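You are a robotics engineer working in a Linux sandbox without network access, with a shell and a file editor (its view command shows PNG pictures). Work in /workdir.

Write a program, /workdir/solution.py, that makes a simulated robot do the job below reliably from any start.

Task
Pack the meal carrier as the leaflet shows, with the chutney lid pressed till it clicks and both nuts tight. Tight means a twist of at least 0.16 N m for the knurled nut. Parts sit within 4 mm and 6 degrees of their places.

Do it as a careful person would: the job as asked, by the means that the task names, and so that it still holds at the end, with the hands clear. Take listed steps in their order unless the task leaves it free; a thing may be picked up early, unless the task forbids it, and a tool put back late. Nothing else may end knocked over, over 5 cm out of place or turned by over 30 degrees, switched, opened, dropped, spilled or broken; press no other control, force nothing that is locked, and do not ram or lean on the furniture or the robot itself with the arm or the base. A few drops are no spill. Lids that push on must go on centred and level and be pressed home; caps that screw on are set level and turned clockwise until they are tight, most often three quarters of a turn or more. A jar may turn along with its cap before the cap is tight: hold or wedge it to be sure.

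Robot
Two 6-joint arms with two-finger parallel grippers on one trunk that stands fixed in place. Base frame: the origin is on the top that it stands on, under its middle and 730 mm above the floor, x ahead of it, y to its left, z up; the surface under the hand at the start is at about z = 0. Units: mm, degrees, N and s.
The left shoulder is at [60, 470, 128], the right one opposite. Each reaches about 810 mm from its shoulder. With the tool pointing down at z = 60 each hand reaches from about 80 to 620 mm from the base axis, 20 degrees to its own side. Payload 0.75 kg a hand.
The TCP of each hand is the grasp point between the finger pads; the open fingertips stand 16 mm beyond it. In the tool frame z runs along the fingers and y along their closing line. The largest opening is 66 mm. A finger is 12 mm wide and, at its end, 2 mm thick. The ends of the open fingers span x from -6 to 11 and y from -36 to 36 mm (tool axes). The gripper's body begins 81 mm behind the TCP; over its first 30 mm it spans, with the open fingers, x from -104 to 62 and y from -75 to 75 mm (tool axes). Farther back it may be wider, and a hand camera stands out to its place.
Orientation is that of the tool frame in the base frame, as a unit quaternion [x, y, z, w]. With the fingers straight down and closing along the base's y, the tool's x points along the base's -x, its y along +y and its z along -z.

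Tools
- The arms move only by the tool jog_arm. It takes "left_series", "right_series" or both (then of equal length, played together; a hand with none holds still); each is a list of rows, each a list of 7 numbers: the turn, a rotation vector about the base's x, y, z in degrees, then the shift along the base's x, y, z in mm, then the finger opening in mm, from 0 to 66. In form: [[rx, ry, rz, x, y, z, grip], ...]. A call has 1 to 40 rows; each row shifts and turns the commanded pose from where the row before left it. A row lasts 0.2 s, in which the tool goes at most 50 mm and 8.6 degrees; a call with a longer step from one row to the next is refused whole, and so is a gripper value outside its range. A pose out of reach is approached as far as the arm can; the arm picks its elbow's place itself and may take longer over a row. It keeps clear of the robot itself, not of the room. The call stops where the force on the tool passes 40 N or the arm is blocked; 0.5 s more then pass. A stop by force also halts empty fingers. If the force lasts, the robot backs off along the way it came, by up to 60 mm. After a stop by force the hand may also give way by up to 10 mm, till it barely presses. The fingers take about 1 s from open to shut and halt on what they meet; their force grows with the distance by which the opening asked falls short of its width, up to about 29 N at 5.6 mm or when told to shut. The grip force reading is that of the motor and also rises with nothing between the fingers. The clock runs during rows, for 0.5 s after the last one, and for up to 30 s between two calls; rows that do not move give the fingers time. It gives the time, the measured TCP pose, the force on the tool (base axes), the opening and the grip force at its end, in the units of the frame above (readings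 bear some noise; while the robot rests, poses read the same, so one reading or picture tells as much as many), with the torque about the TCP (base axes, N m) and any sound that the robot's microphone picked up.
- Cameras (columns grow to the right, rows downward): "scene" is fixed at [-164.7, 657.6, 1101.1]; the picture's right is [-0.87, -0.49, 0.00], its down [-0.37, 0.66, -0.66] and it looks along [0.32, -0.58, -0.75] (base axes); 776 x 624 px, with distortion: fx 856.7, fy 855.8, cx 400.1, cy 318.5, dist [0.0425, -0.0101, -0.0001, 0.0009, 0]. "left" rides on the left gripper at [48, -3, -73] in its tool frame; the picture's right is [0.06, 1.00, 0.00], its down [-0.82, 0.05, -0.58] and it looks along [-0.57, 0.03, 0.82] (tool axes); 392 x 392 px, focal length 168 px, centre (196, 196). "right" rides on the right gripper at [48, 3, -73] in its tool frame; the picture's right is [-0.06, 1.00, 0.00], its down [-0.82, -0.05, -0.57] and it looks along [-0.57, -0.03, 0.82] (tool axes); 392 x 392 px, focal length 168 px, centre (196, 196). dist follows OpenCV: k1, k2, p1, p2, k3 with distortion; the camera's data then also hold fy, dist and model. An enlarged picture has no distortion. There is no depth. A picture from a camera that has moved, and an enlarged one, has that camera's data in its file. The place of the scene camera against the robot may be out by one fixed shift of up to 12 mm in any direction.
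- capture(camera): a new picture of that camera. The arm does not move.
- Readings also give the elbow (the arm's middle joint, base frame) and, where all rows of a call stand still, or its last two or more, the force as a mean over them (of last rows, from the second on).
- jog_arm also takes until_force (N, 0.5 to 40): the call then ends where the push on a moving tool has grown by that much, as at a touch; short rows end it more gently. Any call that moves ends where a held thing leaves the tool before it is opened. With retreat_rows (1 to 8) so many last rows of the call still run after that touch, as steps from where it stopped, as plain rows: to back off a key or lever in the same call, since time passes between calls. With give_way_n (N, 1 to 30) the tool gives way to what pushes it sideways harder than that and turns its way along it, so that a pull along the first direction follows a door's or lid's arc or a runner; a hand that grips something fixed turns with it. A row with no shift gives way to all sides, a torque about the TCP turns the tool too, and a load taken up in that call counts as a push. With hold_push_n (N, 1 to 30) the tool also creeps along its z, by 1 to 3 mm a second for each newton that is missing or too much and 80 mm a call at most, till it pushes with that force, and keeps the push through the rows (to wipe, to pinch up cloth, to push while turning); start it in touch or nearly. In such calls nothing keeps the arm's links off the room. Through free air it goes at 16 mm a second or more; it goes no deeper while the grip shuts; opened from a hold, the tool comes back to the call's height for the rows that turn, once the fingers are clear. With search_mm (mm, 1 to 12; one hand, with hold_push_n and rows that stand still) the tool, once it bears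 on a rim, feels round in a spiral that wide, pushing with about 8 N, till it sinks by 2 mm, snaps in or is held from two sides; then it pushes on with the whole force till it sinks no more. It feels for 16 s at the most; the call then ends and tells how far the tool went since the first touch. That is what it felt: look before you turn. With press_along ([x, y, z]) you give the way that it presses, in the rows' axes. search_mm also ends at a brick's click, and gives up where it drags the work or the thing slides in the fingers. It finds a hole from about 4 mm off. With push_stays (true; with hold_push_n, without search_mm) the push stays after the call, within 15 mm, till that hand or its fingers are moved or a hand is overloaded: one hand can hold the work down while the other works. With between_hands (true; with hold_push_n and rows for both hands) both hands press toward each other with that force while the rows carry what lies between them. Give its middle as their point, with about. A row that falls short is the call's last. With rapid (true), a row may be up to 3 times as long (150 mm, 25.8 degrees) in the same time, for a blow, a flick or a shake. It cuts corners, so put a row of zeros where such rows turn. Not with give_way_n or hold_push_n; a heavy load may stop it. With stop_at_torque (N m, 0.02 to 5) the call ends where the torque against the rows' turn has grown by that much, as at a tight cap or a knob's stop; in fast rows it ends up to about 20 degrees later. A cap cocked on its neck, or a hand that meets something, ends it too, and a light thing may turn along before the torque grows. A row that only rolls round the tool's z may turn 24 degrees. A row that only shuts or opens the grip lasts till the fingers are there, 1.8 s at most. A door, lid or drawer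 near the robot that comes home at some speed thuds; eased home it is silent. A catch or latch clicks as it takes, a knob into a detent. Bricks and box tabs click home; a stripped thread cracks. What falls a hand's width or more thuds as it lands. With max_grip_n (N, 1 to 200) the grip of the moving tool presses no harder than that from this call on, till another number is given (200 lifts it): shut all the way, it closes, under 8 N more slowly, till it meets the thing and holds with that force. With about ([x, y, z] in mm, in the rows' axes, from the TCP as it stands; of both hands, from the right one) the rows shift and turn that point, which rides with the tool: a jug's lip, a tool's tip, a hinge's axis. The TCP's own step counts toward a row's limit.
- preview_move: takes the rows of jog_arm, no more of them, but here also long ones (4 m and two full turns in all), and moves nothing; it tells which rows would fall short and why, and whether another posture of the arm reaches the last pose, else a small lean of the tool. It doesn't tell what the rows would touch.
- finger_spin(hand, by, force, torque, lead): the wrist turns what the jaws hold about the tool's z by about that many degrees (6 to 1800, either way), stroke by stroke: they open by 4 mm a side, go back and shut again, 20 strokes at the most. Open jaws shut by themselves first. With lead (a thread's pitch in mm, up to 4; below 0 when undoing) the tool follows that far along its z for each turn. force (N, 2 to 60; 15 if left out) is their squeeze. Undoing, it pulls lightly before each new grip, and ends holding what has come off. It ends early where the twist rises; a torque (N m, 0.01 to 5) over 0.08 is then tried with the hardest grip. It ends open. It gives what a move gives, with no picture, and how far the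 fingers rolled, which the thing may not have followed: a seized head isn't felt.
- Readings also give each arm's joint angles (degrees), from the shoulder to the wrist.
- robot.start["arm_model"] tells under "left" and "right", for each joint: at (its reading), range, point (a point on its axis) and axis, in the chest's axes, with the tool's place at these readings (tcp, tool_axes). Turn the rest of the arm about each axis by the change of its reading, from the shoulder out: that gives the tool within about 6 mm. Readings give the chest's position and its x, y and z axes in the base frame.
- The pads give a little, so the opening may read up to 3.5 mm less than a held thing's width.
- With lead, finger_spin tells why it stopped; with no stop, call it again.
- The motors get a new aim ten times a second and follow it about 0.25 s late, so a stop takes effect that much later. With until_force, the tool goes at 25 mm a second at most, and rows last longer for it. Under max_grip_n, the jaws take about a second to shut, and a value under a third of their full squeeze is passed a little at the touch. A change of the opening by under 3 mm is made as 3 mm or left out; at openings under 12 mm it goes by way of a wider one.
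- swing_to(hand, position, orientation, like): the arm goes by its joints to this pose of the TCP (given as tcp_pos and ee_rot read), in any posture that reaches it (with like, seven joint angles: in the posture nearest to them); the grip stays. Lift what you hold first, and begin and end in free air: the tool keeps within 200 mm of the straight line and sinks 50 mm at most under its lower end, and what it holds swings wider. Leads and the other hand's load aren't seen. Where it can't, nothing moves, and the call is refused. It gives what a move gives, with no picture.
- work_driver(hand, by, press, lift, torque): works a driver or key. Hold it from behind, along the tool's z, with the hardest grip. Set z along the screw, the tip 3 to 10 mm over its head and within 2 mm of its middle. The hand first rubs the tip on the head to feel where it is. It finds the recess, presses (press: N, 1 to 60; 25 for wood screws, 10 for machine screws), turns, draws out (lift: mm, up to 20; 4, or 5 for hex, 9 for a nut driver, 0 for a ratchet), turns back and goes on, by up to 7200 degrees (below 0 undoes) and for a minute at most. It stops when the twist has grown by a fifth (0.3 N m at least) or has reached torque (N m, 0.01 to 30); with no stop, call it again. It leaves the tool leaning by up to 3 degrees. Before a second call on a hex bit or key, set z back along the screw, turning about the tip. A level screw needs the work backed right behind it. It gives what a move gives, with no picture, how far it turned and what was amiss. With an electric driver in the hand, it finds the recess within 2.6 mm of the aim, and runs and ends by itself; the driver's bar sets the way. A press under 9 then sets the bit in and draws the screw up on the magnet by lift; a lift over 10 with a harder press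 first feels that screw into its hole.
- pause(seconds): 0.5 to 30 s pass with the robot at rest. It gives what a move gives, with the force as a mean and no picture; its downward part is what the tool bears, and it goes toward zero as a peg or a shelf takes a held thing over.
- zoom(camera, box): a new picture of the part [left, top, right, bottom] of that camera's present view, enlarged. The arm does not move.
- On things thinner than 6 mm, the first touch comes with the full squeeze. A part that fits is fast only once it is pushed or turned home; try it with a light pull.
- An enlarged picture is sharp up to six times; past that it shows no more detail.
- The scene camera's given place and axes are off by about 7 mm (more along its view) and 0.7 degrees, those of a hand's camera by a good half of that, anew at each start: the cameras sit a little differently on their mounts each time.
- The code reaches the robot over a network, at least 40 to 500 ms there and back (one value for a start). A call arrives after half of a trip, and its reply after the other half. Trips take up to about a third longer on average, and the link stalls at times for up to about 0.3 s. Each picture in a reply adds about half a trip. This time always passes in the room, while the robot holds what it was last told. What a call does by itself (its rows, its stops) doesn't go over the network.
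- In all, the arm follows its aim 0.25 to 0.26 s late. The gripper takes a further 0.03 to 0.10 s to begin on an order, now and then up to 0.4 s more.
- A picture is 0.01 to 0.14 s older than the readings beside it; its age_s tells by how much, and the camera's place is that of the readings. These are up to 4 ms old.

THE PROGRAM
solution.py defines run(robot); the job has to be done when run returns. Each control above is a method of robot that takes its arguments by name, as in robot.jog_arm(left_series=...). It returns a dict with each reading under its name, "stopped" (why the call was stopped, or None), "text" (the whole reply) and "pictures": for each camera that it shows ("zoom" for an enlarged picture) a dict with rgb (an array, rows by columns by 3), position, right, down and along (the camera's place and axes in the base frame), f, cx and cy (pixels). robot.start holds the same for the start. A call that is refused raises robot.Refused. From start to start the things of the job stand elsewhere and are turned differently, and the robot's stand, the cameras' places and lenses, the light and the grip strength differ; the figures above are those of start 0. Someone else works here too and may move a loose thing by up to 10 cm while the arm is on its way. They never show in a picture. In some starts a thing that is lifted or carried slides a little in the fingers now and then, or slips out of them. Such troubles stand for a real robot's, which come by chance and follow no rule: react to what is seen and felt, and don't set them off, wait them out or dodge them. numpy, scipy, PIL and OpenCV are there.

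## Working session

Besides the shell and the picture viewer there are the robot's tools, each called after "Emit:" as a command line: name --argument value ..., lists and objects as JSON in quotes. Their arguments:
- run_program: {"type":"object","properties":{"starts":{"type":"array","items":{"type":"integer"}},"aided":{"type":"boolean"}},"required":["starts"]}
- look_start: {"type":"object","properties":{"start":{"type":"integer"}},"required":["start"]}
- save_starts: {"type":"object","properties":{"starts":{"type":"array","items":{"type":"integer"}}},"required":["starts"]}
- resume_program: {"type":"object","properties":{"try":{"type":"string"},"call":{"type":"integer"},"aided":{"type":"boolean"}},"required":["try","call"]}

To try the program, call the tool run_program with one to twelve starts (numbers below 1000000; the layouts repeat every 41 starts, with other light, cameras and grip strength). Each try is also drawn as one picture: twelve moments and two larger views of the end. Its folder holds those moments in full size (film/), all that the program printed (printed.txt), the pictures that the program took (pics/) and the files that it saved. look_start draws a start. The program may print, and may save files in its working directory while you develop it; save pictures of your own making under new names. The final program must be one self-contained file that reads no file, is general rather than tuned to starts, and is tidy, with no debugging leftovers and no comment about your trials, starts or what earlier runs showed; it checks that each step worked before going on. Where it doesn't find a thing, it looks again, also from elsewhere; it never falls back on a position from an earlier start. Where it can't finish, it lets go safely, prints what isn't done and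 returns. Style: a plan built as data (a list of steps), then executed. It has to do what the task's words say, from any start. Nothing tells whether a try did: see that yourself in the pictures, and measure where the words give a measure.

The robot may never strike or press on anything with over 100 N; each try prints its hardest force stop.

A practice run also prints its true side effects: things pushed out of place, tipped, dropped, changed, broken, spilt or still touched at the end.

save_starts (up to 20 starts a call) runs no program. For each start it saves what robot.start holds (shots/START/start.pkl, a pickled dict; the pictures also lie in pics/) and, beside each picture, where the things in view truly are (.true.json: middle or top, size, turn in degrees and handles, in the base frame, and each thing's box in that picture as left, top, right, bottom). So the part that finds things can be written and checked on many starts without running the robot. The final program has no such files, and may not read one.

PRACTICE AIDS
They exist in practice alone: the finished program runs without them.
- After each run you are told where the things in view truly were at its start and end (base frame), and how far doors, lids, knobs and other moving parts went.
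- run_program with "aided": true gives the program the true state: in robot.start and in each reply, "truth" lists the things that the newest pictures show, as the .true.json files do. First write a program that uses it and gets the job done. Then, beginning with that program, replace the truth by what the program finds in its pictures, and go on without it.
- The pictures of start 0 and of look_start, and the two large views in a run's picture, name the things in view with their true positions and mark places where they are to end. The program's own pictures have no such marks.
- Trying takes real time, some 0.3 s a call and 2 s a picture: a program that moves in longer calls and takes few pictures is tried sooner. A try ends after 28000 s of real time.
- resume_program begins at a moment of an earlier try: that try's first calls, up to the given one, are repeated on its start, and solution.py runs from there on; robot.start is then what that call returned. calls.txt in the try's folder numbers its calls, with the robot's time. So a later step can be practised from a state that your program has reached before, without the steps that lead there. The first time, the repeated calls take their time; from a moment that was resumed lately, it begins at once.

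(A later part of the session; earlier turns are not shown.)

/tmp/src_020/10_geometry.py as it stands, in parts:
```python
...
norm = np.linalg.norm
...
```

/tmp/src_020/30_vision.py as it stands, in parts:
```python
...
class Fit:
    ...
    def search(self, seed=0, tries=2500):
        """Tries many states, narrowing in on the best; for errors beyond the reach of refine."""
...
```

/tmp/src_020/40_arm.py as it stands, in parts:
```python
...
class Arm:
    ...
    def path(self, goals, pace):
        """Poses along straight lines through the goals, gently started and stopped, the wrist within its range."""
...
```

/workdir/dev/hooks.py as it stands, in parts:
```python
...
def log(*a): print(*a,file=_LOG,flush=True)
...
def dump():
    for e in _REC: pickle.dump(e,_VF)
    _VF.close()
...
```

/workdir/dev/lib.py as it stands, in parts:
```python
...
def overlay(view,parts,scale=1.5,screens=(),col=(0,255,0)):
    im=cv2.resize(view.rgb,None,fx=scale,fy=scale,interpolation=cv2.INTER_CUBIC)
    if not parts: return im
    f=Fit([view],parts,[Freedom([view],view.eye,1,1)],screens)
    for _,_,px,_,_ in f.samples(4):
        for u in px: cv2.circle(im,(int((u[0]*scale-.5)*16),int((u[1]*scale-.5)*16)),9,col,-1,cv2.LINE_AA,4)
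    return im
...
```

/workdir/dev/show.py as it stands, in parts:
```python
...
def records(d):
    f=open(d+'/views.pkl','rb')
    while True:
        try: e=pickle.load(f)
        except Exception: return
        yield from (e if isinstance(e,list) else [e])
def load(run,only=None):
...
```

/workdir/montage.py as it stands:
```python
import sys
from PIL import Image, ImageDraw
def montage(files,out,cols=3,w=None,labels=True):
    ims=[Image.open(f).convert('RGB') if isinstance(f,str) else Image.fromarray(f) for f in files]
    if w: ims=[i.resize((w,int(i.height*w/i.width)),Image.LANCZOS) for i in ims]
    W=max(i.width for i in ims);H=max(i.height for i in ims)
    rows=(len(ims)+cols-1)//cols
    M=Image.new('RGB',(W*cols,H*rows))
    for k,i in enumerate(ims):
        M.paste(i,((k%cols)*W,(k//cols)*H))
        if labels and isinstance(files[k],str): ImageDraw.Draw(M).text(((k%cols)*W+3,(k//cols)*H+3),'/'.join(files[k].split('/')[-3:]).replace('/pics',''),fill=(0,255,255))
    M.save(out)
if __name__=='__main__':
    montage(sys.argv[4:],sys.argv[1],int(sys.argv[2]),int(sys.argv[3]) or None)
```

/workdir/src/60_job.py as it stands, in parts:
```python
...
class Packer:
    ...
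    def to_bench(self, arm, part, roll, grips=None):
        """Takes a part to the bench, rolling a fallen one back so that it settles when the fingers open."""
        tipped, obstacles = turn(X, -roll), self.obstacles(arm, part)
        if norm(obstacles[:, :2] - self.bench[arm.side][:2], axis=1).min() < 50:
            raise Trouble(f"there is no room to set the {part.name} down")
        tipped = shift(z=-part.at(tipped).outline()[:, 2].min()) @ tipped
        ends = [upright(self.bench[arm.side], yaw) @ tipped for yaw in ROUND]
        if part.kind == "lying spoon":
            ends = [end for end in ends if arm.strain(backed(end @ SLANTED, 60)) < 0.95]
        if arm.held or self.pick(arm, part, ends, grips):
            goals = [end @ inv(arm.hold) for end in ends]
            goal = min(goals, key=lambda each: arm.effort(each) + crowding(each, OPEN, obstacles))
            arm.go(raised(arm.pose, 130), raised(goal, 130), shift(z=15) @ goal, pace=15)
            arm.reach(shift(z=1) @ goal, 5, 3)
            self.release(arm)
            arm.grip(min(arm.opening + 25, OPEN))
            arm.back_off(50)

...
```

View /workdir/runs/020_start10/film.png

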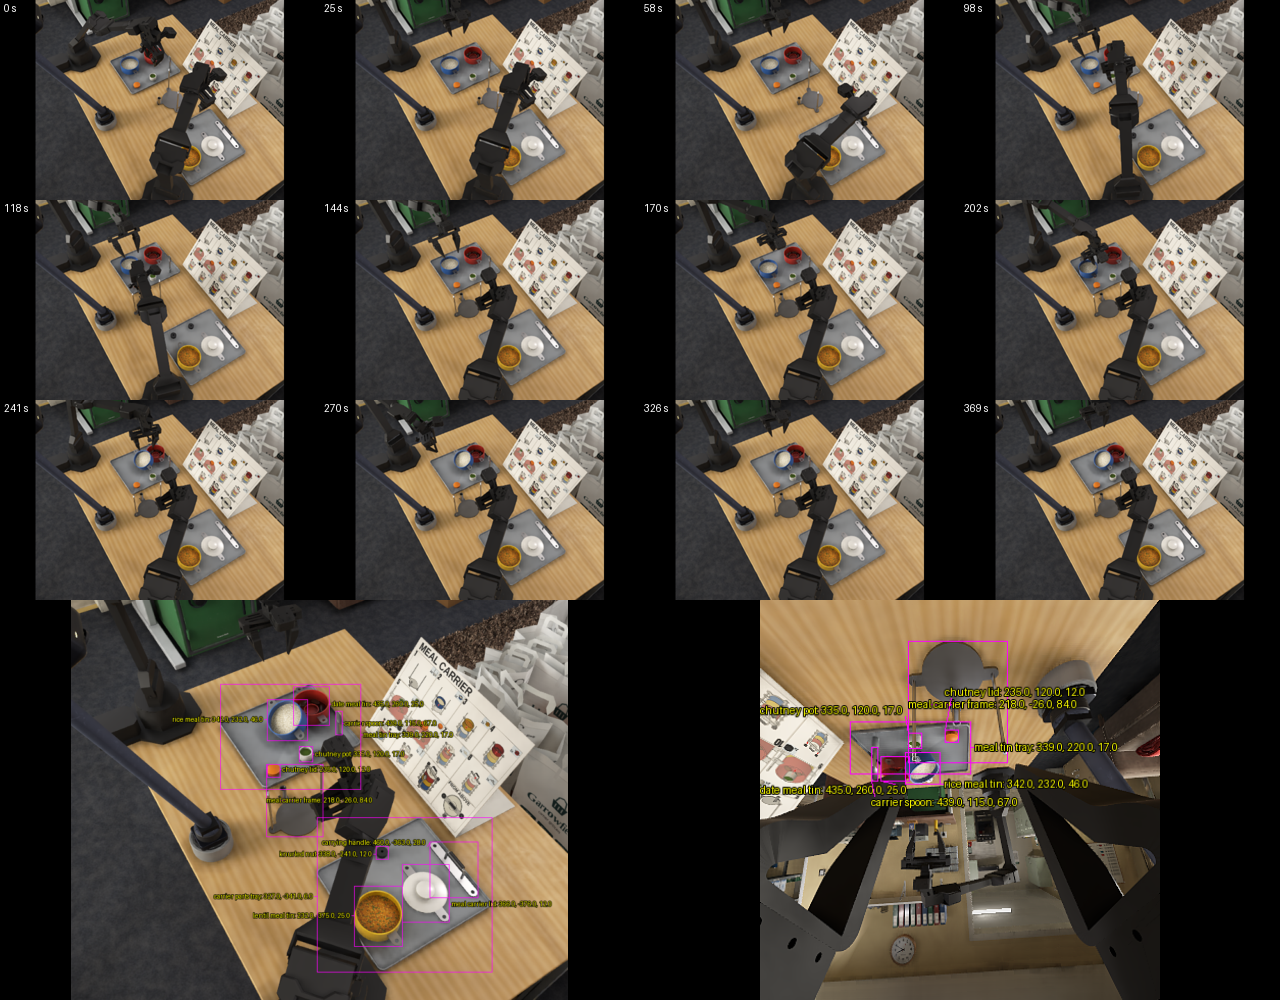

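```bash
cd /workdir && for s in 4 5 7; do echo "--- $s"; awk '/^=== STEP/{s=$3} s==15' runs/020_start$s/log.txt | grep  "^evidence lying spoon [1-9]\|^locate lying\|^grip\|TROUBLE\|max_grip_n.* w [0-7]\.\|CRAMP" | sed -E "s/ +/ /g; s/\[ /[/g; s/rot \[[^]]*\]//; s/\{'max_grip_n': 200\}//; s/lying spoon//" | cut -c1-130 | head -42; done
```

```text
--- 4
grip spoon [412.7 86.7 129. ] tilt [0. 0.] yaw 84.8 crowding 0.00 effort 0.79
 #634 t=1104 jog l 2  [422.8, 81.9, 128.6] F [1.3, -1.0, -0.3] w 5.0 22.8 [-0.09, -0.03, -0.02]
 #639 t=1113 jog l 2  [393.2, 121.9, 181.9] F [1.5, -1.1, 0.2] w 0.0 18.0 [0.06, 0.03, -0.02]
TROUBLE Trouble('injected')
evidence  142 [410.1 174.4 -3. ] tilt [6.4 2.2] yaw -174.1 [([415.0, 178.0, 8.0], 90, 7.0)]
grip  [416.5 132.3 14. ] tilt [-6.4 -2.2] yaw 96.1 crowding 0.00 effort 0.63
locate  True l:spoon=0.89/176  mm [-1.1 -0.1 2.2] at [409.1 174.3 -0.8] tilt [6.4 2.2] yaw -173.9
locate  True l:spoon=0.80/203  mm [0. -0.3 0.9] at [409.1 174. 0.1] tilt [6.4 2.1] yaw -174.0
locate  True l:spoon=0.48/222  mm [3. -3.4 -1.8] at [412.1 170.6 -1.7] tilt [6.4 2. ] yaw -174.1
evidence  134 [412.4 171.1 -0.8] tilt [7.4 0.4] yaw -173.6 [([418.0, 175.0, 8.0], 90, 7.0)]
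grip  [419.2 128.5 14.7] tilt [-7.4 -0.4] yaw 96.4 crowding 0.00 effort 0.67
locate  True l:spoon=0.91/182  mm [-0.3 0.8 -1.2] at [412.1 171.9 -2. ] tilt [7.5 0.4] yaw -174.0
locate  True l:spoon=0.74/203  mm [-0.5 -0.6 1.3] at [411.6 171.3 -0.7] tilt [7.5 0.3] yaw -174.3
locate  True l:spoon=0.57/222  mm [2.5 -3. -0.2] at [414.2 168.3 -0.9] tilt [7.5 0.3] yaw -173.9
evidence  143 [415.2 168.7 -1.3] tilt [12.3 0.1] yaw -173.5 [([421.0, 172.0, 8.0], 90, 7.0)]
grip  [418.9 165.8 14.3] tilt [-12.3 -0.1] yaw 96.2 crowding 0.00 effort 0.69
locate  True l:spoon=0.91/227  mm [-1.5 -1.3 -0. ] at [413.6 167.4 -1.3] tilt [12.3 0. ] yaw -173.8
locate  True l:spoon=0.80/242  mm [-0. -0.9 2.2] at [413.6 166.5 0.9] tilt [12.3 -0.1] yaw -173.7
locate  True l:spoon=0.78/235  mm [2.1 -1.8 1.5] at [415.7 164.7 2.4] tilt [12.3 -0.2] yaw -173.8
 #718 t=1262 jog l 2  [426.8, 167.0, 19.7] F [-0.2, 0.4, 9.8] w 6.5 23.1 [-0.16, -0.16, 0.03]
evidence  133 [327.2 240.4 -1.7] tilt [1.1 2.8] yaw -120.4 [([333.0, 244.0, 8.0], 90, 60.0)]
grip  [319. 246. 11.8] tilt [29.6 -20.1] yaw -28.1 crowding 0.00 effort 1.05
locate  True l:spoon=0.81/278  mm [1.9 -2.8 -1.1] at [329. 237.6 -2.8] tilt [1.1 2.8] yaw -120.6
locate  True l:spoon=0.80/250  mm [-1.1 0. 4.1] at [327.9 237.6 1.2] tilt [1.3 2.7] yaw -120.5
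locate  True l:spoon=0.61/240  mm [4.2 -1.3 -0.1] at [332.1 236.3 1.1] tilt [1.1 2.8] yaw -117.7
evidence  140 [330.4 238.3 -2.2] tilt [1.4 2.6] yaw -120.8 [([337.0, 242.0, 8.0], 90, 60.0)]
grip  [322.3 243.9 11.3] tilt [29.2 -20.1] yaw -28.5 crowding 0.00 effort 1.04
locate  True l:spoon=0.79/280  mm [2.1 -3. -0.9] at [332.5 235.3 -3.2] tilt [1.3 2.6] yaw -120.8
locate  True l:spoon=0.67/241  mm [-0.5 2. 2.8] at [332. 237.3 -0.4] tilt [1.2 2.7] yaw -118.1
locate  True l:spoon=0.59/246  mm [4.9 -3.7 1.7] at [336.9 233.5 1.3] tilt [1.1 2.7] yaw -118.3
evidence  149 [332.2 237.3 -2.3] tilt [1.5 2.2] yaw -120.8 [([339.0, 241.0, 8.0], 90, 60.0)]
grip  [324.1 242.8 11.3] tilt [29.1 -19.7] yaw -28.7 crowding 0.00 effort 1.04
locate  True l:spoon=0.81/276  mm [2.1 -3.2 -0.6] at [334.3 234.1 -3. ] tilt [1.5 2.2] yaw -120.9
locate  True l:spoon=0.74/249  mm [-1.1 -0.2 3.6] at [333.2 233.9 0.7] tilt [1.5 2.1] yaw -120.9
locate  True l:spoon=0.64/245  mm [3.8 -2.5 0.8] at [337. 231.3 1.5] tilt [1.3 2.2] yaw -117.8
evidence  160 [335.8 232.4 -4.6] tilt [1.8 2.7] yaw -121.1 [([342.0, 236.0, 8.0], 90, 60.0)]
TROUBLE Trouble('the spoon could not be picked up')
evidence  161 [336. 232.6 -4.1] tilt [2.3 3.4] yaw -121.2 [([342.0, 236.0, 8.0], 90, 60.0)]
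grip  [328.2 238.4 9.5] tilt [28.4 -20.9] yaw -28.0 crowding 0.00 effort 3.83
locate  True l:spoon=0.76/281  mm [1.4 -3.4 0.3] at [337.5 229.2 -3.8] tilt [2.3 3.4] yaw -121.2
locate  True l:spoon=0.75/252  mm [-1.1 0.1 4.6] at [336.3 229.3 0.8] tilt [2.4 3.3] yaw -121.3
locate  True l:spoon=0.66/242  mm [3.6 -4.9 0.6] at [339.9 224.5 1.4] tilt [2.4 3.3] yaw -120.5
--- 5
grip spoon [415.5 85.2 129. ] tilt [0. 0.] yaw 88.7 crowding 0.00 effort 0.79
 #610 t=1071 jog l 2  [422.8, 101.3, 124.9] F [3.5, -3.8, 0.5] w 4.8 33.4 [0.1, 0.04, 0.03]
 #615 t=1082 jog l 2  [333.5, 191.1, 194.1] F [0.5, -1.2, 0.3] w 0.0 26.1 [0.11, 0.06, 0.03]
TROUBLE Trouble('injected')
evidence  120 [265.3 182.4 0.2] tilt [0. 0.] yaw -92.6 [([270.0, 190.0, 8.0], 90, -92.0)]
grip  [308.2 180.5 16.2] tilt [0. 0.] yaw 177.4 crowding 0.00 effort 0.71
locate  True l:spoon=0.71/183  mm [0.4 -2.4 0.3] at [265.7 180. 0.5] tilt [0. 0.] yaw -96.2
locate  True l:spoon=0.59/197  mm [1.4 1. 0.1] at [267.1 181. 0.6] tilt [0. 0.] yaw -95.7
locate  True l:spoon=0.73/212  mm [2. -2.8 -3.2] at [269.1 178.2 -2.7] tilt [0. 0.] yaw -93.0
TROUBLE Trouble('the left arm was stopped (stopped in row 4 (left hand): the force on the tool passed its limit at 40 N (the readi
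evidence  100 [269.5 178. 3.7] tilt [-3.9 -3.6] yaw -91.1 [([275.0, 185.0, 8.0], 90, -92.0)]
grip  [311.3 176. 22.5] tilt [3.9 3.6] yaw 178.7 crowding 0.00 effort 0.70
locate  True l:spoon=0.74/180  mm [1.7 0.5 0.3] at [271.2 178.5 4. ] tilt [-3.9 -3.7] yaw -90.2
locate  True l:spoon=0.60/179  mm [0.9 -2.4 -0.4] at [272.1 176.1 3.7] tilt [-4.1 -3.4] yaw -94.9
locate  True l:spoon=0.84/207  mm [0.8 1. -0.2] at [272.8 177.1 3.4] tilt [-3.9 -3.5] yaw -93.1
 #671 t=1193 jog l 2  [321.2, 184.4, 20.9] F [0.4, 0.5, 0.0] w 6.5 32.6 ['stops so far: 1, the hardest at 40 N'] [-0.11, -0.05, 0.
evidence  136 [317.6 228.1 0.2] tilt [-2.5 -0.5] yaw -120.8 [([320.0, 238.0, 8.0], 90, -119.0)]
grip  [308.6 233. 13.4] tilt [32.2 -17.7] yaw -32.2 crowding 0.00 effort 1.05
locate  True l:spoon=0.87/285  mm [2.6 1.9 0.5] at [320.2 230. 0.7] tilt [-2.4 -0.5] yaw -120.1
locate  True l:spoon=0.70/238  mm [1.8 1.5 0.5] at [322. 231.6 1.1] tilt [-2.3 -0.6] yaw -118.5
locate  True l:spoon=0.65/257  mm [4.3 -2.6 0.5] at [326.3 228.9 1.7] tilt [-2.4 -0.6] yaw -118.5
evidence  136 [320.3 226.2 0.9] tilt [0. 0.] yaw -120.8 [([324.0, 236.0, 8.0], 90, -119.0)]
grip  [311.9 231.1 14.5] tilt [30.3 -18. ] yaw -30.8 crowding 0.00 effort 1.04
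locate  True l:spoon=0.84/283  mm [3.1 1.5 -1.2] at [323.4 227.6 -0.3] tilt [0. 0.] yaw -120.2
locate  True l:spoon=0.65/262  mm [1.9 1.3 0.8] at [325.4 229. 0.5] tilt [0. 0.] yaw -118.8
locate  True l:spoon=0.64/238  mm [4.7 -1.9 -0.9] at [330. 227.1 -0.4] tilt [0. 0.] yaw -118.7
evidence  161 [325. 225.2 -1.2] tilt [0. 0.] yaw -120.9 [([328.0, 235.0, 8.0], 90, -119.0)]
grip  [316.7 230.3 12.4] tilt [30.3 -18.1] yaw -30.9 crowding 0.00 effort 1.03
locate  True l:spoon=0.85/285  mm [2.5 0.9 0.8] at [327.5 226.1 -0.5] tilt [0. 0.] yaw -120.5
locate  True l:spoon=0.63/235  mm [2. 1.5 0.1] at [329.5 227.7 -0.4] tilt [0. 0.] yaw -119.0
locate  True l:spoon=0.61/241  mm [7.5 -4.3 0.3] at [337. 223.4 -0.1] tilt [0. 0.] yaw -119.2
evidence  126 [330.9 221.5 0.6] tilt [0. 0.] yaw -121.1 [([334.0, 232.0, 8.0], 90, -119.0)]
grip  [322.6 226.5 14.2] tilt [30.2 -18.2] yaw -31.1 crowding 0.00 effort 1.03
locate  True l:spoon=0.83/283  mm [2.7 1.7 -0.8] at [333.6 223.2 -0.2] tilt [0. 0.] yaw -120.6
locate  True l:spoon=0.68/239  mm [2. 1.8 0.4] at [335.7 224.9 0.2] tilt [0. 0.] yaw -119.0
locate  True l:spoon=0.68/258  mm [3.4 -2.3 -0.2] at [339.1 222.6 0. ] tilt [0. 0.] yaw -119.3
evidence  169 [333.3 220.9 -0.8] tilt [0. 0.] yaw -121.3 [([336.0, 231.0, 8.0], 90, -120.0)]
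grip  [324.9 225.9 12.8] tilt [30.1 -18.3] yaw -31.3 crowding 0.00 effort 1.02
locate  True l:spoon=0.87/283  mm [3. 0.9 0.5] at [336.2 221.8 -0.4] tilt [0. 0.] yaw -120.7
locate  True l:spoon=0.68/264  mm [1.8 1.6 0.6] at [338. 223.4 0.2] tilt [0. 0.] yaw -119.1
locate  True l:spoon=0.63/236  mm [4.7 -2.1 -0.5] at [342.7 221.3 -0.3] tilt [0. 0.] yaw -119.5
evidence  129 [337.3 219. -3.5] tilt [4.2 -3.2] yaw -121.7 [([341.0, 229.0, 8.0], 90, -120.0)]
--- 7
grip spoon [432.6 131.6 129. ] tilt [0. 0.] yaw 99.2 crowding 0.00 effort 0.76
 #641 t=1174 jog l 2  [423.9, 132.4, 130.3] F [4.5, -3.7, 1.4] w 4.7 33.3 [0.07, 0.05, 0.01]
 #646 t=1187 jog l 2  [274.5, 83.7, 246.1] F [0.8, -2.8, 2.7] w 0.0 25.9 [0.09, 0.04, 0.01]
TROUBLE Trouble('injected')
evidence  44 [315.4 35.6 7.5] tilt [3.1 -4. ] yaw 23.8 [([308.0, 31.0, 10.0], 98, -157.0)]
grip  [299. 73.7 27.2] tilt [-3.1 4. ] yaw -66.3 crowding 0.02 effort 2.00
locate  True l:spoon=0.71/271  mm [1.9 -5.2 -6.4] at [317.3 30.4 1.1] tilt [3.7 -5.2] yaw 23.6
locate  True l:spoon=0.78/203  mm [-2.2 2.3 1.6] at [315.1 32.7 2.8] tilt [3.7 -5.1] yaw 23.3
locate  True l:spoon=0.73/214  mm [0.1 0.1 -1.9] at [315.2 32.8 0.9] tilt [3.7 -5.1] yaw 24.2
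 #679 t=1250 jog l 2  [297.8, 74.5, 29.3] F [3.0, -2.8, 4.4] w 6.8 33.2 [0.07, -0.03, -0.03]
evidence  149 [311.4 260.4 -2.5] tilt [3.5 5.6] yaw -120.5 [([306.0, 256.0, 8.0], 90, 60.0)]
grip  [303.8 266.6 11. ] tilt [27.6 -22.4] yaw -25.3 crowding 0.00 effort 2.07
locate  True l:spoon=0.90/246  mm [4.7 -5.6 1. ] at [316.1 254.7 -1.5] tilt [3.5 5.7] yaw -119.9
locate  True l:spoon=0.87/240  mm [-3.7 1.7 4. ] at [312.4 256.4 2.5] tilt [3.7 5.6] yaw -120.6
locate  True l:spoon=0.85/236  mm [3.5 -5.2 0.1] at [315.9 251.2 2.6] tilt [3.6 5.7] yaw -121.0
evidence  199 [315.9 250.9 4.5] tilt [1. 3.3] yaw -120.6 [([309.0, 252.0, 8.0], 90, 59.0)]
grip  [307.7 256.6 17.9] tilt [29.6 -20.5] yaw -27.9 crowding 0.00 effort 1.07
locate  True l:spoon=0.89/269  mm [1.6 1.2 -1.6] at [317.4 252.1 2.9] tilt [1. 3.3] yaw -120.2
locate  True l:spoon=0.91/211  mm [-1.1 -0.4 0.9] at [316.3 251.7 3.8] tilt [1.1 3.3] yaw -120.6
locate  True l:spoon=0.78/229  mm [6.3 -3.8 -0.7] at [322.6 247.9 3.1] tilt [1.2 3.3] yaw -120.9
evidence  163 [320.4 251.9 -3.9] tilt [3.8 4.8] yaw -121.1 [([315.0, 248.0, 8.0], 90, 59.0)]
grip  [313. 258.1 9.8] tilt [27.1 -22.1] yaw -26.5 crowding 0.00 effort 2.17
locate  True l:spoon=0.91/256  mm [4.5 -6.3 2.2] at [324.9 245.7 -1.7] tilt [3.9 4.8] yaw -120.7
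locate  True l:spoon=0.90/226  mm [-3.7 0.9 3.6] at [321.2 246.5 1.8] tilt [4. 4.8] yaw -121.5
locate  True l:spoon=0.89/237  mm [6.7 -9. 0.1] at [327.9 237.5 1.9] tilt [4. 4.8] yaw -121.8
evidence  154 [320.8 248.2 -4.8] tilt [3.4 3.4] yaw -124.4 [([315.0, 244.0, 8.0], 90, 56.0)]
grip  [313.6 254.6 8.9] tilt [26.4 -22.6] yaw -30.8 crowding 0.00 effort 1.88
locate  True l:spoon=0.84/227  mm [5.3 -5.9 1.3] at [326.1 242.3 -3.5] tilt [3.4 3.4] yaw -124.0
locate  True l:spoon=0.90/276  mm [-4.3 0.5 5. ] at [321.8 242.9 1.5] tilt [3.6 3.3] yaw -124.5
locate  True l:spoon=0.87/247  mm [0.8 -5.9 -0.1] at [322.6 237. 1.4] tilt [3.6 3.3] yaw -125.4
evidence  139 [319.8 244.3 -1.1] tilt [0. 0.] yaw -124.9 [([314.0, 240.0, 8.0], 90, 55.0)]
grip  [311.8 249.8 12.5] tilt [28.9 -20.2] yaw -34.9 crowding 0.00 effort 1.06
locate  True l:spoon=0.89/278  mm [2.4 -1.9 -1.6] at [322.2 242.3 -2.6] tilt [0. 0.] yaw -124.8
locate  True l:spoon=0.89/244  mm [-0.3 -1.2 3.5] at [321.8 241.1 0.8] tilt [0. 0.] yaw -125.0
locate  True l:spoon=0.83/232  mm [7.9 -8.3 1.6] at [329.8 232.8 2.4] tilt [0. 0.] yaw -125.5
evidence  153 [324. 237.4 -4.8] tilt [4.7 5.2] yaw -125.0 [([318.0, 234.0, 8.0], 90, 55.0)]
TROUBLE Trouble('the spoon could not be picked up')
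evidence  157 [323.4 238.5 -1.8] tilt [3.5 5.3] yaw -124.9 [([318.0, 234.0, 8.0], 90, 55.0)]
grip  [316.3 245.3 11.7] tilt [26.1 -24.3] yaw -29.9 crowding 0.00 effort 1.19
locate  True l:spoon=0.91/267  mm [4.9 -6.4 1.4] at [328.3 232. -0.4] tilt [3.7 5.3] yaw -124.7
locate  True l:spoon=0.91/262  mm [-3.1 0.9 2.6] at [325.2 232.9 2.1] tilt [3.8 5.1] yaw -125.1
locate  True l:spoon=0.89/240  mm [4.5 -6. 1.6] at [329.6 227. 3.7] tilt [3.9 5.1] yaw -125.9
```

```bash
cd /workdir && cat > /tmp/fz.py <<'E'
import re,glob,collections,numpy as np
D=collections.defaultdict(list)
for f in glob.glob('runs/01[78]*/log.txt')+glob.glob('runs/020*/log.txt'):
    st=None;prev=None
    L=open(f).read().split('\n')
    for i,l in enumerate(L):
        if l.startswith('=== STEP'): st=int(l.split()[2])
        m=re.match(r' #\d+ t=\d+ jog (l|r) \d+ (.*?)\[(.*?)\] F \[(.*?)\] w (\S+) (\S+)',l)
        if m and st is not None and not m.group(2).strip():
            F=eval(m.group(4));held=float(m.group(6))>10
            if st==15 and 'INJECT spoon' in open(f).read(): continue
            D[st,held].append((F[2],np.hypot(*F[:2]),f[5:16],l[:8]))
for k in sorted(D):
    a=np.array([d[:2] for d in D[k]]);w=sorted(D[k])[-3:]
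    print(k,len(a),'Fz pct',np.percentile(a[:,0],[1,50,99,100]).round(1),'Fxy',np.percentile(a[:,1],[50,99,100]).round(1),[(x[0],x[2],x[3]) for x in w if x[0]>7])
E
python /tmp/fz.py
```

```text
(0, False) 145 Fz pct [-2.9 -0.1  2.5  3.2] Fxy [2.  4.5 5.3] []
(1, False) 145 Fz pct [-2.7 -0.5  2.4  2.6] Fxy [1.6 4.5 4.9] []
(2, False) 269 Fz pct [-2.3 -0.3  2.4  2.6] Fxy [1.8 7.  7.8] []
(2, True) 221 Fz pct [-7.3 -5.1 10.1 11.4] Fxy [2.4 8.6 9.2] [(10.3, '018_start15', ' #36 t=1'), (11.3, '018_start14', ' #35 t=1'), (11.4, '017_start5/', ' #38 t=1')]
(3, False) 263 Fz pct [-2.3 -0.8  1.7  2.6] Fxy [1.8 5.  5.2] []
(3, True) 505 Fz pct [-5.8 -2.7  0.4  1.8] Fxy [ 2.5  8.1 10.1] []
(4, False) 238 Fz pct [-2.8 -0.8  1.5  2. ] Fxy [1.5 3.8 4.8] []
(4, True) 425 Fz pct [-5.2 -2.9  1.6  3.6] Fxy [1.4 4.5 5.6] []
(5, False) 243 Fz pct [-2.2 -0.5  2.   2.3] Fxy [1.6 5.6 6.8] []
(5, True) 367 Fz pct [-4.8 -1.2  2.1  8.5] Fxy [2.8 7.9 9.2] [(8.5, '020_start11', ' #189 t=')]
(6, False) 237 Fz pct [-2.3 -0.6  2.3  2.9] Fxy [1.5 6.1 6.6] []
(6, True) 478 Fz pct [-2.9 -0.5  3.9  5.6] Fxy [2.1 6.4 7.4] []
(7, False) 305 Fz pct [-2.5 -0.7  2.   2.5] Fxy [1.3 5.6 6.5] []
(7, True) 595 Fz pct [-2.6 -0.3  7.  11.7] Fxy [1.9 6.7 7.4] [(10.0, '020_start4/', ' #255 t='), (10.3, '020_start4/', ' #258 t='), (11.7, '020_start4/', ' #257 t=')]
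(8, False) 33 Fz pct [-1.6  0.   2.   2.4] Fxy [1.2 2.4 2.5] []
(8, True) 172 Fz pct [-1.9  0.8  8.8 11.3] Fxy [1.9 5.1 6.6] [(8.7, '018_start16', ' #286 t='), (9.0, '018_start16', ' #305 t='), (11.3, '018_start16', ' #304 t=')]
(9, False) 264 Fz pct [-2.4 -0.2  3.5  6.7] Fxy [1.4 4.9 5.1] []
(9, True) 430 Fz pct [-3.7 -0.6  7.1 13.6] Fxy [2.  6.1 7. ] [(10.7, '017_start2/', ' #437 t='), (11.8, '017_start2/', ' #417 t='), (13.6, '017_start2/', ' #426 t=')]
(10, False) 396 Fz pct [-2.6 -0.5  1.7  2. ] Fxy [1.7 5.7 6.6] []
(10, True) 272 Fz pct [-4.4 -1.   5.2  7.3] Fxy [2.1 6.4 8.2] [(7.3, '018_start17', ' #352 t=')]
(11, False) 251 Fz pct [-2.9 -0.8  2.6  3.1] Fxy [1.6 6.1 6.6] []
(11, True) 281 Fz pct [-3.3 -0.2  6.7  7.4] Fxy [2.3 6.6 7.9] [(7.4, '020_start11', ' #382 t=')]
(12, False) 488 Fz pct [-2.6  0.2  2.6  3.2] Fxy [2.3 7.2 8.3] []
(12, True) 378 Fz pct [-0.9  1.4  7.8  9.3] Fxy [2.4 7.2 9.1] [(8.2, '017_start10', ' #480 t='), (8.4, '017_start1/', ' #522 t='), (9.3, '017_start1/', ' #523 t=')]
(13, False) 289 Fz pct [-2.9 -0.8  2.1  3.1] Fxy [1.5 4.8 5.4] []
(13, True) 326 Fz pct [-2.8 -0.2  7.9 10.7] Fxy [1.6 5.5 6. ] [(8.1, '018_start14', ' #507 t='), (9.2, '020_start5/', ' #464 t='), (10.7, '020_start5/', ' #463 t=')]
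(14, False) 418 Fz pct [-2.4  0.   1.9  2.2] Fxy [1.6 5.2 6.4] []
(14, True) 390 Fz pct [-1.   0.6  4.9  6.5] Fxy [1.6 5.4 6. ] []
(15, False) 132 Fz pct [-2.8  0.1  2.6  2.7] Fxy [2.6 7.7 8.3] []
(15, True) 209 Fz pct [-3.3 -0.4  2.7  3.1] Fxy [2.5 7.2 7.7] []
```

```bash
cd /workdir && cat dev/show.py; cat /tmp/ev.py; for s in 1 4 5 7; do grep -B3 "^locate lying spoon" runs/020_start$s/log.txt | grep zoom | awk '{printf "%s ", $1}' | cut -c1-150; echo; done
```

```text
import sys;sys.path.insert(0,'/workdir/dev')
from lib import *
def records(d):
    f=open(d+'/views.pkl','rb')
    while True:
        try: e=pickle.load(f)
        except Exception: return
        yield from (e if isinstance(e,list) else [e])
def load(run,only=None):
    d=glob.glob(f'/workdir/runs/{run}*')[0] if not os.path.exists(run) else run
    out={}
    for e in records(d):
        if only is not None and e['n'] not in only: continue
        v=View(dict(rgb=cv2.imdecode(e['png'],-1),f=e['f'],cx=e['cx'],cy=e['cy']),e['pose'],e['angles'])
        v.clear=np.unpackbits(e['clear'])[:v.clear.size].reshape(v.clear.shape)
        v.e=e;v.parts=[Part(n,T,k) for n,k,T,_,_ in e['fit']];out[e['n']]=v
    return out
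if __name__=='__main__':
    V=load(sys.argv[1],[int(a.rstrip('r')) for a in sys.argv[4:]]);cols=int(sys.argv[2]);scale=float(sys.argv[3]);ims=[]
    for a in sys.argv[4:]:
        raw=a.endswith('r');v=V[int(a.rstrip('r'))]
        im=overlay(v,[] if raw else v.parts,scale);cv2.putText(im,a+v.e['side'][0],(4,16),0,.55,(255,0,255),2);ims.append(im)
    montage(ims,'/tmp/m.png',cols)
import sys;sys.path.insert(0,'/workdir/dev')
from show import *
import time
cases=[('018_start16',(233,237),'chutney lid','up',(283,163)),('018_start16',(237,239),'chutney lid','up',(283,163)),('018_start16',(209,213),'chutney lid','ok',(234,94)),
('018_start3',(495,499),'second nut','up',(266,-297)),('018_start3',(499,495),'second nut','up',(266,-297)),('018_start3',(474,476),'second nut','ok',(242,-226)),
('018_start13',(350,346),'first nut','tilted',(241,-104)),('018_start13',(355,358),'first nut','tilted',(241,-104)),
('018_start6',(648,655),'spoon','lying',(459,140)),('018_start6',(659,651),'spoon','lying',(459,140)),('018_start6',(664,659),'spoon','lying',(459,140)),('018_start6',(668,671),'spoon','none',(150,-21)),
('018_start0',(572,575),'spoon','lying',(405,66)),('018_start0',(556,559),'spoon','ok',(421,102)),('018_start0',(590,594),'spoon','none',(164,281))]
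ims=[]
for run,ns,name,what,xy in cases:
    V=load(run,ns);views=[V[n] for n in ns]
    for v in views: v.pose=v.e['first']
    others=[p for p in views[0].parts if p.name not in(name,'spoon stand')]
    up=Part(name).upright_kind;out=[];best=None
    for kind in [up]+[k for k,f in FALLS.items() if f.kind==up]:
        p=Part(name,kind=kind);t=time.time();e=evidence(views,p,shift(*xy,4),others)
        out.append('%s %.0f %s'%(kind,e,('%s tilt %.0f'%(p.pose[:3,3].round(),tilt_of(p.pose))) if p.pose is not None else ''))
        if p.pose is not None and (best is None or e>best[0]): best=(e,p)
    print(run,ns,what,'|',' | '.join(out),flush=True)
    if name=='spoon' and best: ims+=[overlay(v,[best[1]],1) for v in views]
montage(ims,'/tmp/m.png',4)
#647 #652 #655 #672 #675 #695 #698 #706 #721 #725 #730 

#655 #658 #667 #676 #679 #688 #697 #700 #709 #733 #736 #745 #756 #758 #767 #778 #780 #791 #818 #823 #834 #845 #848 #857 #868 #871 #882 #892 #895 #904 

#639 #642 #652 #663 #666 #669 #688 #690 #699 #710 #712 #721 #732 #734 #742 #753 #755 #763 #774 #776 #785 #812 #814 #825 

#656 #660 #671 #695 #699 #708 #719 #727 #734 #745 #756 #766 #777 #784 #795 #806 #808 #817 #856 #861 #872 #883 #886 #897 #917 #922 #931 #942 #947 #956 
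```

```bash
cd /workdir && cat dev/lib.py | head -40; cat > /tmp/sp.py <<'E'
import sys;sys.path.insert(0,'/workdir/dev')
from show import *
ims=[]
for run,ns in (('020_start1/',(672,675)),('020_start4/',(733,736)),('020_start5/',(688,690)),('020_start7/',(695,699))):
    V=load('/workdir/runs/'+run,ns)
    for n in ns: ims.append(overlay(V[n],[],1))
    for n in ns: ims.append(overlay(V[n],[p for p in V[n].parts if 'spoon' in p.kind],1))
montage(ims,'/tmp/m.png',4)
E
python /tmp/sp.py
```

```text
import glob,sys,pickle,os
_root='/workdir'
sys.path.insert(0,_root)
for _f in sorted(glob.glob(_root+'/src/*.py')): exec(compile(open(_f).read(),_f,'exec'))
from montage import montage
np.set_printoptions(precision=2,suppress=True,linewidth=200)
KIND={'meal carrier frame':'frame','rice meal tin':'rice tin','lentil meal tin':'lentil tin','date meal tin':'date tin','meal carrier lid':'carrier lid','carrying handle':'handle','chutney pot':'chutney pot','chutney lid':'chutney lid','knurled nut':'nut','carrier spoon':'spoon'}
def true_parts(truth):
    out=[]
    for t in truth:
        if t['name'] not in KIND: continue
        T=upright([*t['centre'][:2],t['foot_top_z'][0]],t['yaw'])
        if 'frame' in t['name']: T=T@shift(y=13.6)
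        out.append(Part(KIND[t['name']],place=T))
    return out
def overlay(view,parts,scale=1.5,screens=(),col=(0,255,0)):
    im=cv2.resize(view.rgb,None,fx=scale,fy=scale,interpolation=cv2.INTER_CUBIC)
    if not parts: return im
    f=Fit([view],parts,[Freedom([view],view.eye,1,1)],screens)
    for _,_,px,_,_ in f.samples(4):
        for u in px: cv2.circle(im,(int((u[0]*scale-.5)*16),int((u[1]*scale-.5)*16)),9,col,-1,cv2.LINE_AA,4)
    return im
def tool_read(r,h): return pose(Rotation.from_quat(r[h+'_ee_rot']).as_matrix(),r[h+'_tcp_pos'])
def plot(Y,title='',w=450,h=300):
    Y=np.array(Y,float).reshape(len(Y),-1);im=np.full((h,w,3),255,np.uint8);lo,hi=Y.min(),Y.max();hi+=1e-9
    fy=lambda y:int(h-12-(y-lo)/(hi-lo)*(h-36));st=10**np.floor(np.log10((hi-lo)/2));st*=2 if (hi-lo)/st>10 else 1
    for g in np.arange(np.ceil(lo/st),hi/st)*st: cv2.line(im,(0,fy(g)),(w,fy(g)),(215,215,215));cv2.putText(im,'%.3g'%g,(0,fy(g)),0,.35,(0,0,0))
    for y,c in zip(Y.T,[(0,0,220),(230,120,0),(0,160,0),(220,0,0),(150,0,200),(100,100,100)]):
        P=np.array([(int(30+i*(w-40)/max(1,len(y)-1)),fy(v)) for i,v in enumerate(y)]);cv2.polylines(im,[P],False,c,1,cv2.LINE_AA)
        for p in P: cv2.circle(im,tuple(map(int,p)),2,c,-1)
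    cv2.putText(im,title,(30,14),0,.45,(0,0,0));return im
```

View /tmp/m.png

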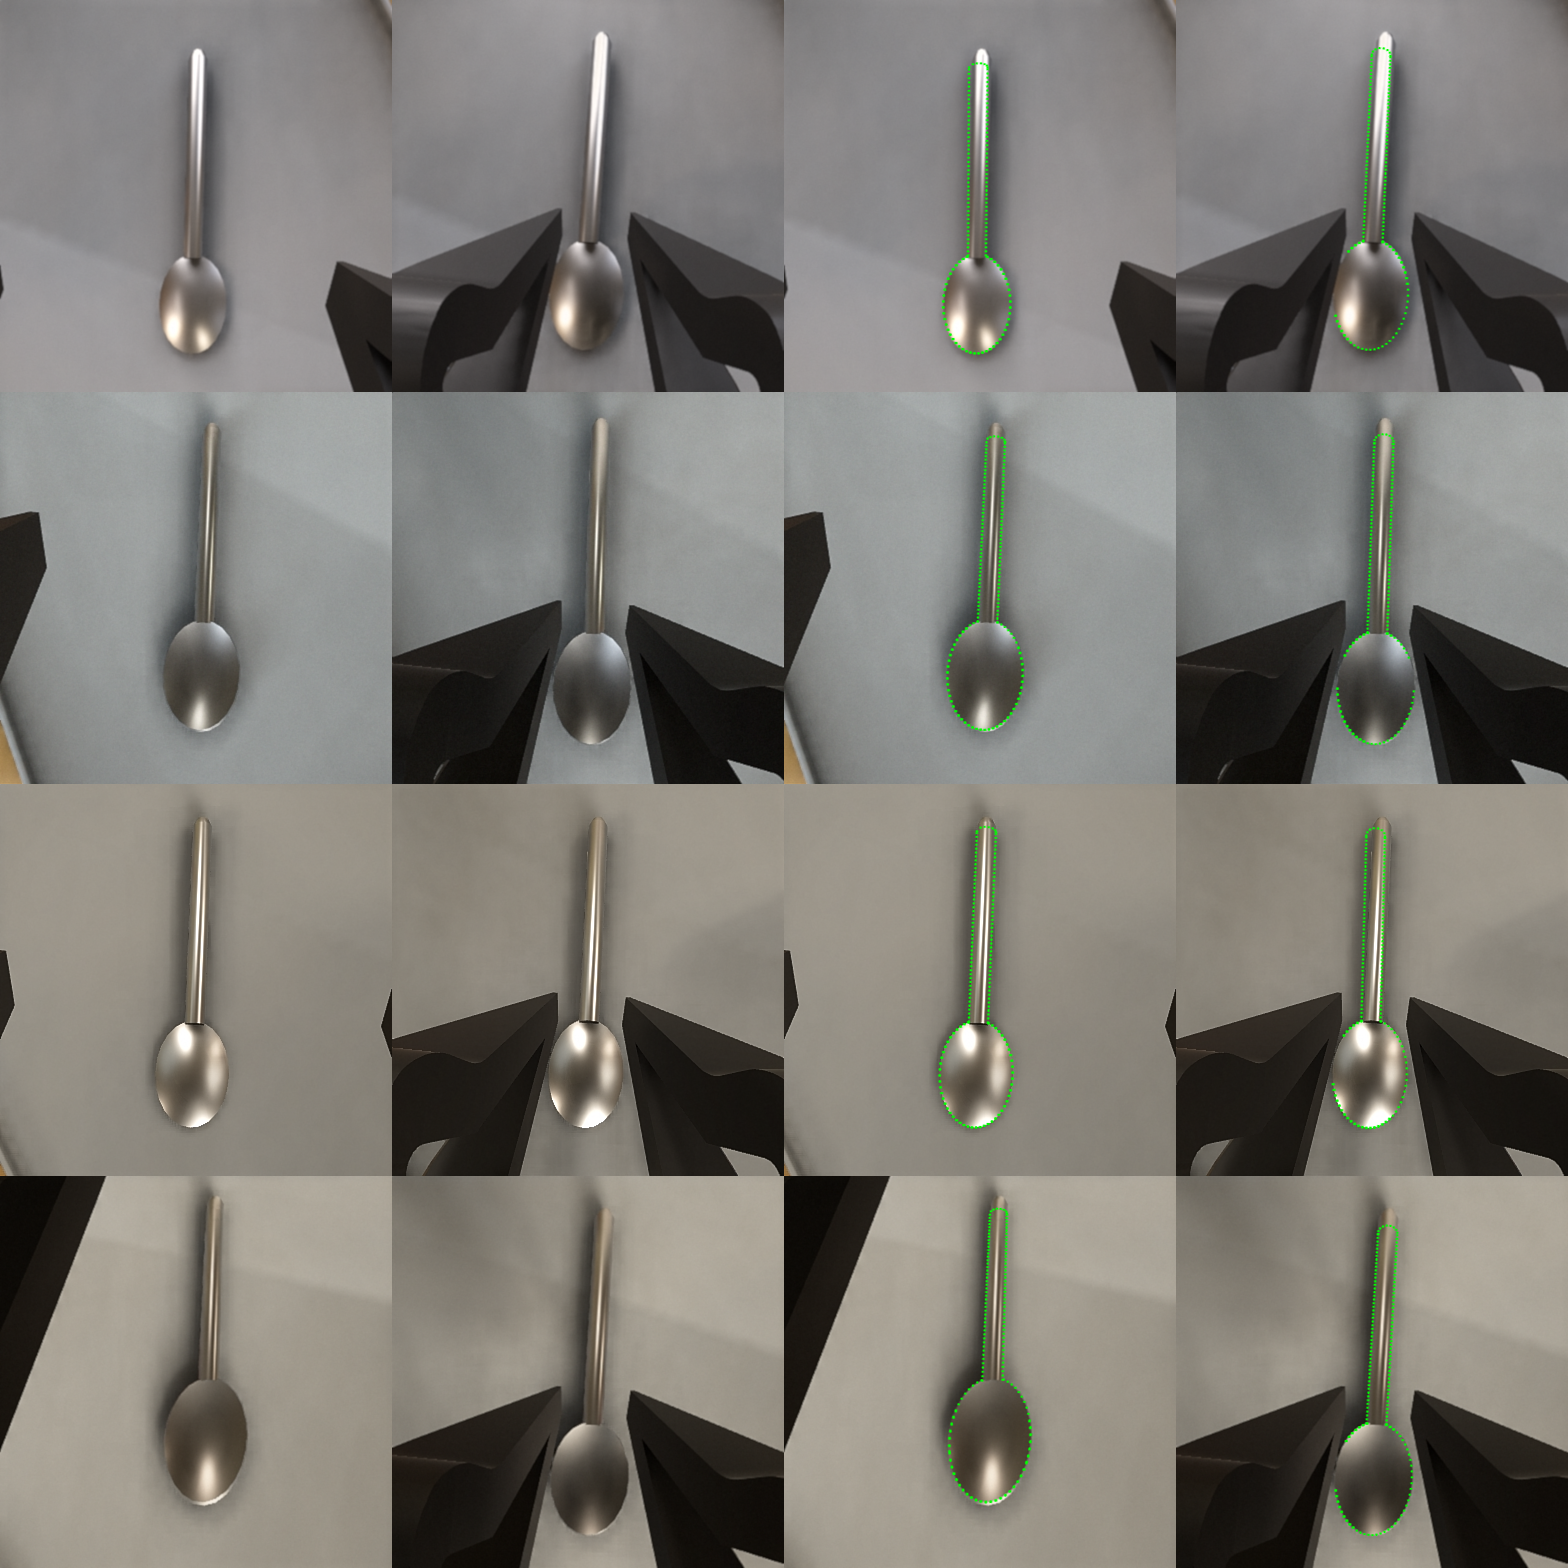

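```bash
cd /workdir && cat > dev/make_ev.py <<'E'
# collects the pairs of close views (inspect) of the given runs into /tmp/ev.pkl
import sys,re;sys.path.insert(0,'/workdir/dev')
from show import *
cases=[]
for d in sorted(sum([glob.glob('/workdir/runs/'+a+'*') for a in sys.argv[1:]],[])):
    L=open(d+'/log.txt').read().split('\n');ns=[];det=None;found=[];name=None
    for i,l in enumerate(L):
        if l.startswith('=== STEP'): name=re.search(r'STEP \d+ (?:put on|set out|survey|press|screw down) (.*?) ?from call',l).group(1)
        m=re.match(r' #(\d+) (zoom|capture)',l)
        if m: ns.append(int(m.group(1)))
        m=re.match(r'detect (.*) \d True \S+ \[(.*?)\] .* yaw (\S+)',l)
        if m: det=(m.group(1),[float(x) for x in m.group(2).split()],float(m.group(3)))
        if l.startswith('evidence') and not L[i-1].startswith('evidence'): found.append((tuple(ns[-2:]),det,name,l[l.index('[('):] if '[(' in l else '[]'))
    if not found: continue
    R={e['n']:e for e in records(d) if any(e['n'] in f[0] for f in found)}
    for pair,det,name,truth in found:
        if not all(n in R for n in pair): continue
        T=eval(truth);t=min(T,key=lambda t:norm(np.array(t[0][:2])-det[1][:2])) if T else None
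        if t and norm(np.array(t[0][:2])-det[1][:2])>70: t=None
        cases.append(dict(run=os.path.basename(d),pair=pair,det=det,name=name,truth=t,recs=[{k:v for k,v in R[n].items() if k!='truth'} for n in pair]))
pickle.dump(cases,open('/workdir/dev/ev.pkl','wb'))
for i,c in enumerate(cases): print(i,c['run'][3:],c['name'],c['det'][0],c['truth'],end=' | ')
E
python dev/make_ev.py 020 | sed 's/\.0//g; s/_start//g' | fold -w 4000
```

```text
0 1 chutney lid chutney lid ([253, 182, 12], 180, -25) | 1 1 chutney lid chutney lid ([345, 275, 12], 0, -124) | 2 1 spoon spoon None | 3 1 spoon lying spoon None | 4 1 spoon lying spoon ([378, 49, 12], 98, 11) | 5 1 spoon spoon ([310, 253, 8], 90, 60) | 6 1 spoon lying spoon None | 7 1 spoon lying spoon ([307, 254, 8], 90, 60) | 8 1 spoon lying spoon ([303, 255, 8], 90, 61) | 9 10 rice tin rice tin ([246, 236, 25], 0, -88) | 10 10 rice tin rice tin ([342, 232, 46], 28, -85) | 11 10 rice tin rice tin ([342, 232, 46], 28, -85) | 12 11 rice tin rice tin ([263, 232, 25], 0, -88) | 13 11 lentil tin lentil tin ([252, -373, 25], 0, -89) | 14 12 lentil tin lentil tin ([252, -296, 25], 0, -95) | 15 12 carrier lid carrier lid ([344, -185, 21], 9, -94) | 16 12 carrier lid carrier lid ([344, -185, 21], 9, -94) | 17 12 carrier lid carrier lid ([344, -185, 21], 9, -94) | 18 12 carrier lid carrier lid ([344, -185, 21], 9, -94) | 19 12 carrier lid carrier lid ([344, -185, 21], 9, -94) | 20 12 carrier lid carrier lid ([344, -185, 21], 9, -94) | 21 12 carrier lid carrier lid ([344, -185, 21], 9, -94) | 22 12 carrier lid carrier lid ([344, -185, 21], 9, -94) | 23 12 carrier lid carrier lid ([344, -185, 21], 9, -94) | 24 12 carrier lid carrier lid ([344, -185, 21], 9, -94) | 25 12 carrier lid carrier lid ([344, -185, 21], 9, -94) | 26 2 first nut nut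 ([283, -294, 12], 180, -161) | 27 2 first nut nut ([324, -365, 18], 90, 61) | 28 2 first nut nut ([329, -371, 12], 0, 48) | 29 2 spoon lying spoon None | 30 2 spoon lying spoon None | 31 2 spoon lying spoon None | 32 2 spoon lying spoon None | 33 2 spoon lying spoon None | 34 2 spoon lying spoon None | 35 2 spoon lying spoon None | 36 2 spoon lying spoon None | 37 2 spoon lying spoon None | 38 2 spoon spoon None | 39 2 spoon lying spoon None | 40 2 spoon lying spoon None | 41 2 spoon lying spoon None | 42 2 spoon lying spoon None | 43 2 spoon lying spoon None | 44 2 spoon lying spoon None | 45 2 spoon lying spoon None | 46 2 spoon lying spoon None | 47 2 spoon lying spoon None | 48 2 spoon lying spoon None | 49 2 spoon lying spoon None | 50 2 spoon lying spoon None | 51 2 spoon lying spoon None | 52 4 chutney lid chutney lid ([185, 31, 8], 0, -36) | 53 4 chutney lid chutney lid ([341, 236, 12], 0, -159) | 54 4 spoon lying spoon None | 55 4 spoon lying spoon ([415, 178, 8], 90, 7) | 56 4 spoon lying spoon ([418, 175, 8], 90, 7) | 57 4 spoon spoon ([421, 172, 8], 90, 7) | 58 4 spoon spoon ([333, 244, 8], 90, 60) | 59 4 spoon spoon ([337, 242, 8], 90, 60) | 60 4 spoon spoon ([339, 241, 8], 90, 60) | 61 4 spoon spoon ([342, 236, 8], 90, 60) | 62 4 spoon spoon None | 63 4 spoon lying spoon None | 64 4 spoon lying spoon ([342, 236, 8], 90, 60) | 65 4 spoon spoon ([345, 231, 8], 90, 59) | 66 4 spoon spoon ([348, 228, 8], 90, 59) | 67 4 spoon spoon ([350, 224, 8], 90, 59) | 68 4 spoon spoon ([338, 237, 8], 90, 62) | 69 4 spoon spoon ([340, 235, 8], 90, 61) | 70 4 spoon lying spoon None | 71 4 spoon lying spoon ([345, 234, 8], 90, 61) | 72 4 spoon spoon None | 73 4 spoon lying spoon None | 74 4 spoon lying spoon ([345, 234, 8], 90, 61) | 75 4 spoon spoon ([347, 234, 8], 90, 61)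 | 76 4 spoon lying spoon None | 77 4 spoon lying spoon ([352, 240, 8], 90, 61) | 78 4 spoon spoon None | 79 4 spoon lying spoon None | 80 4 spoon lying spoon ([355, 243, 8], 90, 61) | 81 4 spoon spoon ([359, 243, 8], 90, 60) | 82 4 spoon lying spoon ([364, 239, 8], 90, 60) | 83 4 spoon spoon ([366, 238, 8], 90, 60) | 84 4 spoon spoon None | 85 4 spoon lying spoon ([366, 238, 8], 90, 60) | 86 4 spoon spoon ([371, 234, 8], 90, 60) | 87 4 spoon spoon ([337, 243, 8], 90, 61) | 88 5 second nut nut ([238, -148, 8], 0, -84) | 89 5 second nut nut ([302, -367, 12], 0, 11) | 90 5 spoon spoon None | 91 5 spoon lying spoon None | 92 5 spoon spoon None | 93 5 spoon lying spoon ([270, 190, 8], 90, -92) | 94 5 spoon spoon ([275, 185, 8], 90, -92) | 95 5 spoon spoon ([320, 238, 8], 90, -119) | 96 5 spoon spoon ([324, 236, 8], 90, -119) | 97 5 spoon s
poon ([328, 235, 8], 90, -119) | 98 5 spoon spoon ([334, 232, 8], 90, -119) | 99 5 spoon spoon ([336, 231, 8], 90, -120) | 100 5 spoon spoon ([341, 229, 8], 90, -120) | 101 5 spoon spoon None | 102 5 spoon lying spoon None | 103 5 spoon lying spoon ([341, 229, 8], 90, -120) | 104 7 chutney lid chutney lid ([240, 173, 12], 0, -83) | 105 7 first nut nut None | 106 7 first nut nut on edge None | 107 7 first nut upturned nut None | 108 7 first nut nut ([237, -375, 12], 0, -90) | 109 7 spoon spoon ([308, 31, 10], 98, -157) | 110 7 spoon lying spoon ([306, 256, 8], 90, 60) | 111 7 spoon lying spoon ([309, 252, 8], 90, 59) | 112 7 spoon lying spoon ([315, 248, 8], 90, 59) | 113 7 spoon spoon ([315, 244, 8], 90, 56) | 114 7 spoon spoon ([314, 240, 8], 90, 55) | 115 7 spoon spoon ([318, 234, 8], 90, 55) | 116 7 spoon spoon None | 117 7 spoon lying spoon None | 118 7 spoon lying spoon None | 119 7 spoon lying spoon None | 120 7 spoon lying spoon ([318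, 234, 8], 90, 55) | 121 7 spoon lying spoon ([304, 235, 8], 90, 55) | 122 7 spoon lying spoon ([313, 250, 8], 90, 53) | 123 7 spoon lying spoon ([313, 250, 8], 90, 53) | 124 7 spoon spoon ([306, 253, 8], 90, 55) | 125 7 spoon spoon ([306, 251, 8], 90, 56) | 126 7 spoon spoon ([304, 251, 8], 90, 57) | 127 7 spoon lying spoon ([299, 249, 8], 90, 59) | 128 7 spoon lying spoon ([301, 246, 8], 90, 59) | 129 7 spoon lying spoon ([317, 233, 8], 90, 57) | 130 7 spoon spoon ([309, 253, 8], 90, 59) | 131 7 spoon lying spoon ([308, 251, 8], 90, 57) | 132 7 spoon lying spoon ([305, 247, 8], 90, 56) | 133 7 spoon spoon ([320, 241, 8], 90, 52) | 134 8 handle handle ([369, -208, 36], 6, -77) | 135 8 spoon lying spoon ([316, 100, 13], 86, 3) | 136 8 spoon spoon ([322, 242, 8], 90, 60) | 137 9 chutney lid chutney lid on edge None | 138 9 chutney lid chutney lid ([239, 201, 12], 0, -98) | 139 9 second nut nut ([216, -204, 12], 180, 93) | 140 9 second nut nut ([298, -296, 18], 90, -178) | 141 9 second nut nut ([295, -287, 12], 0, 175) | 
```

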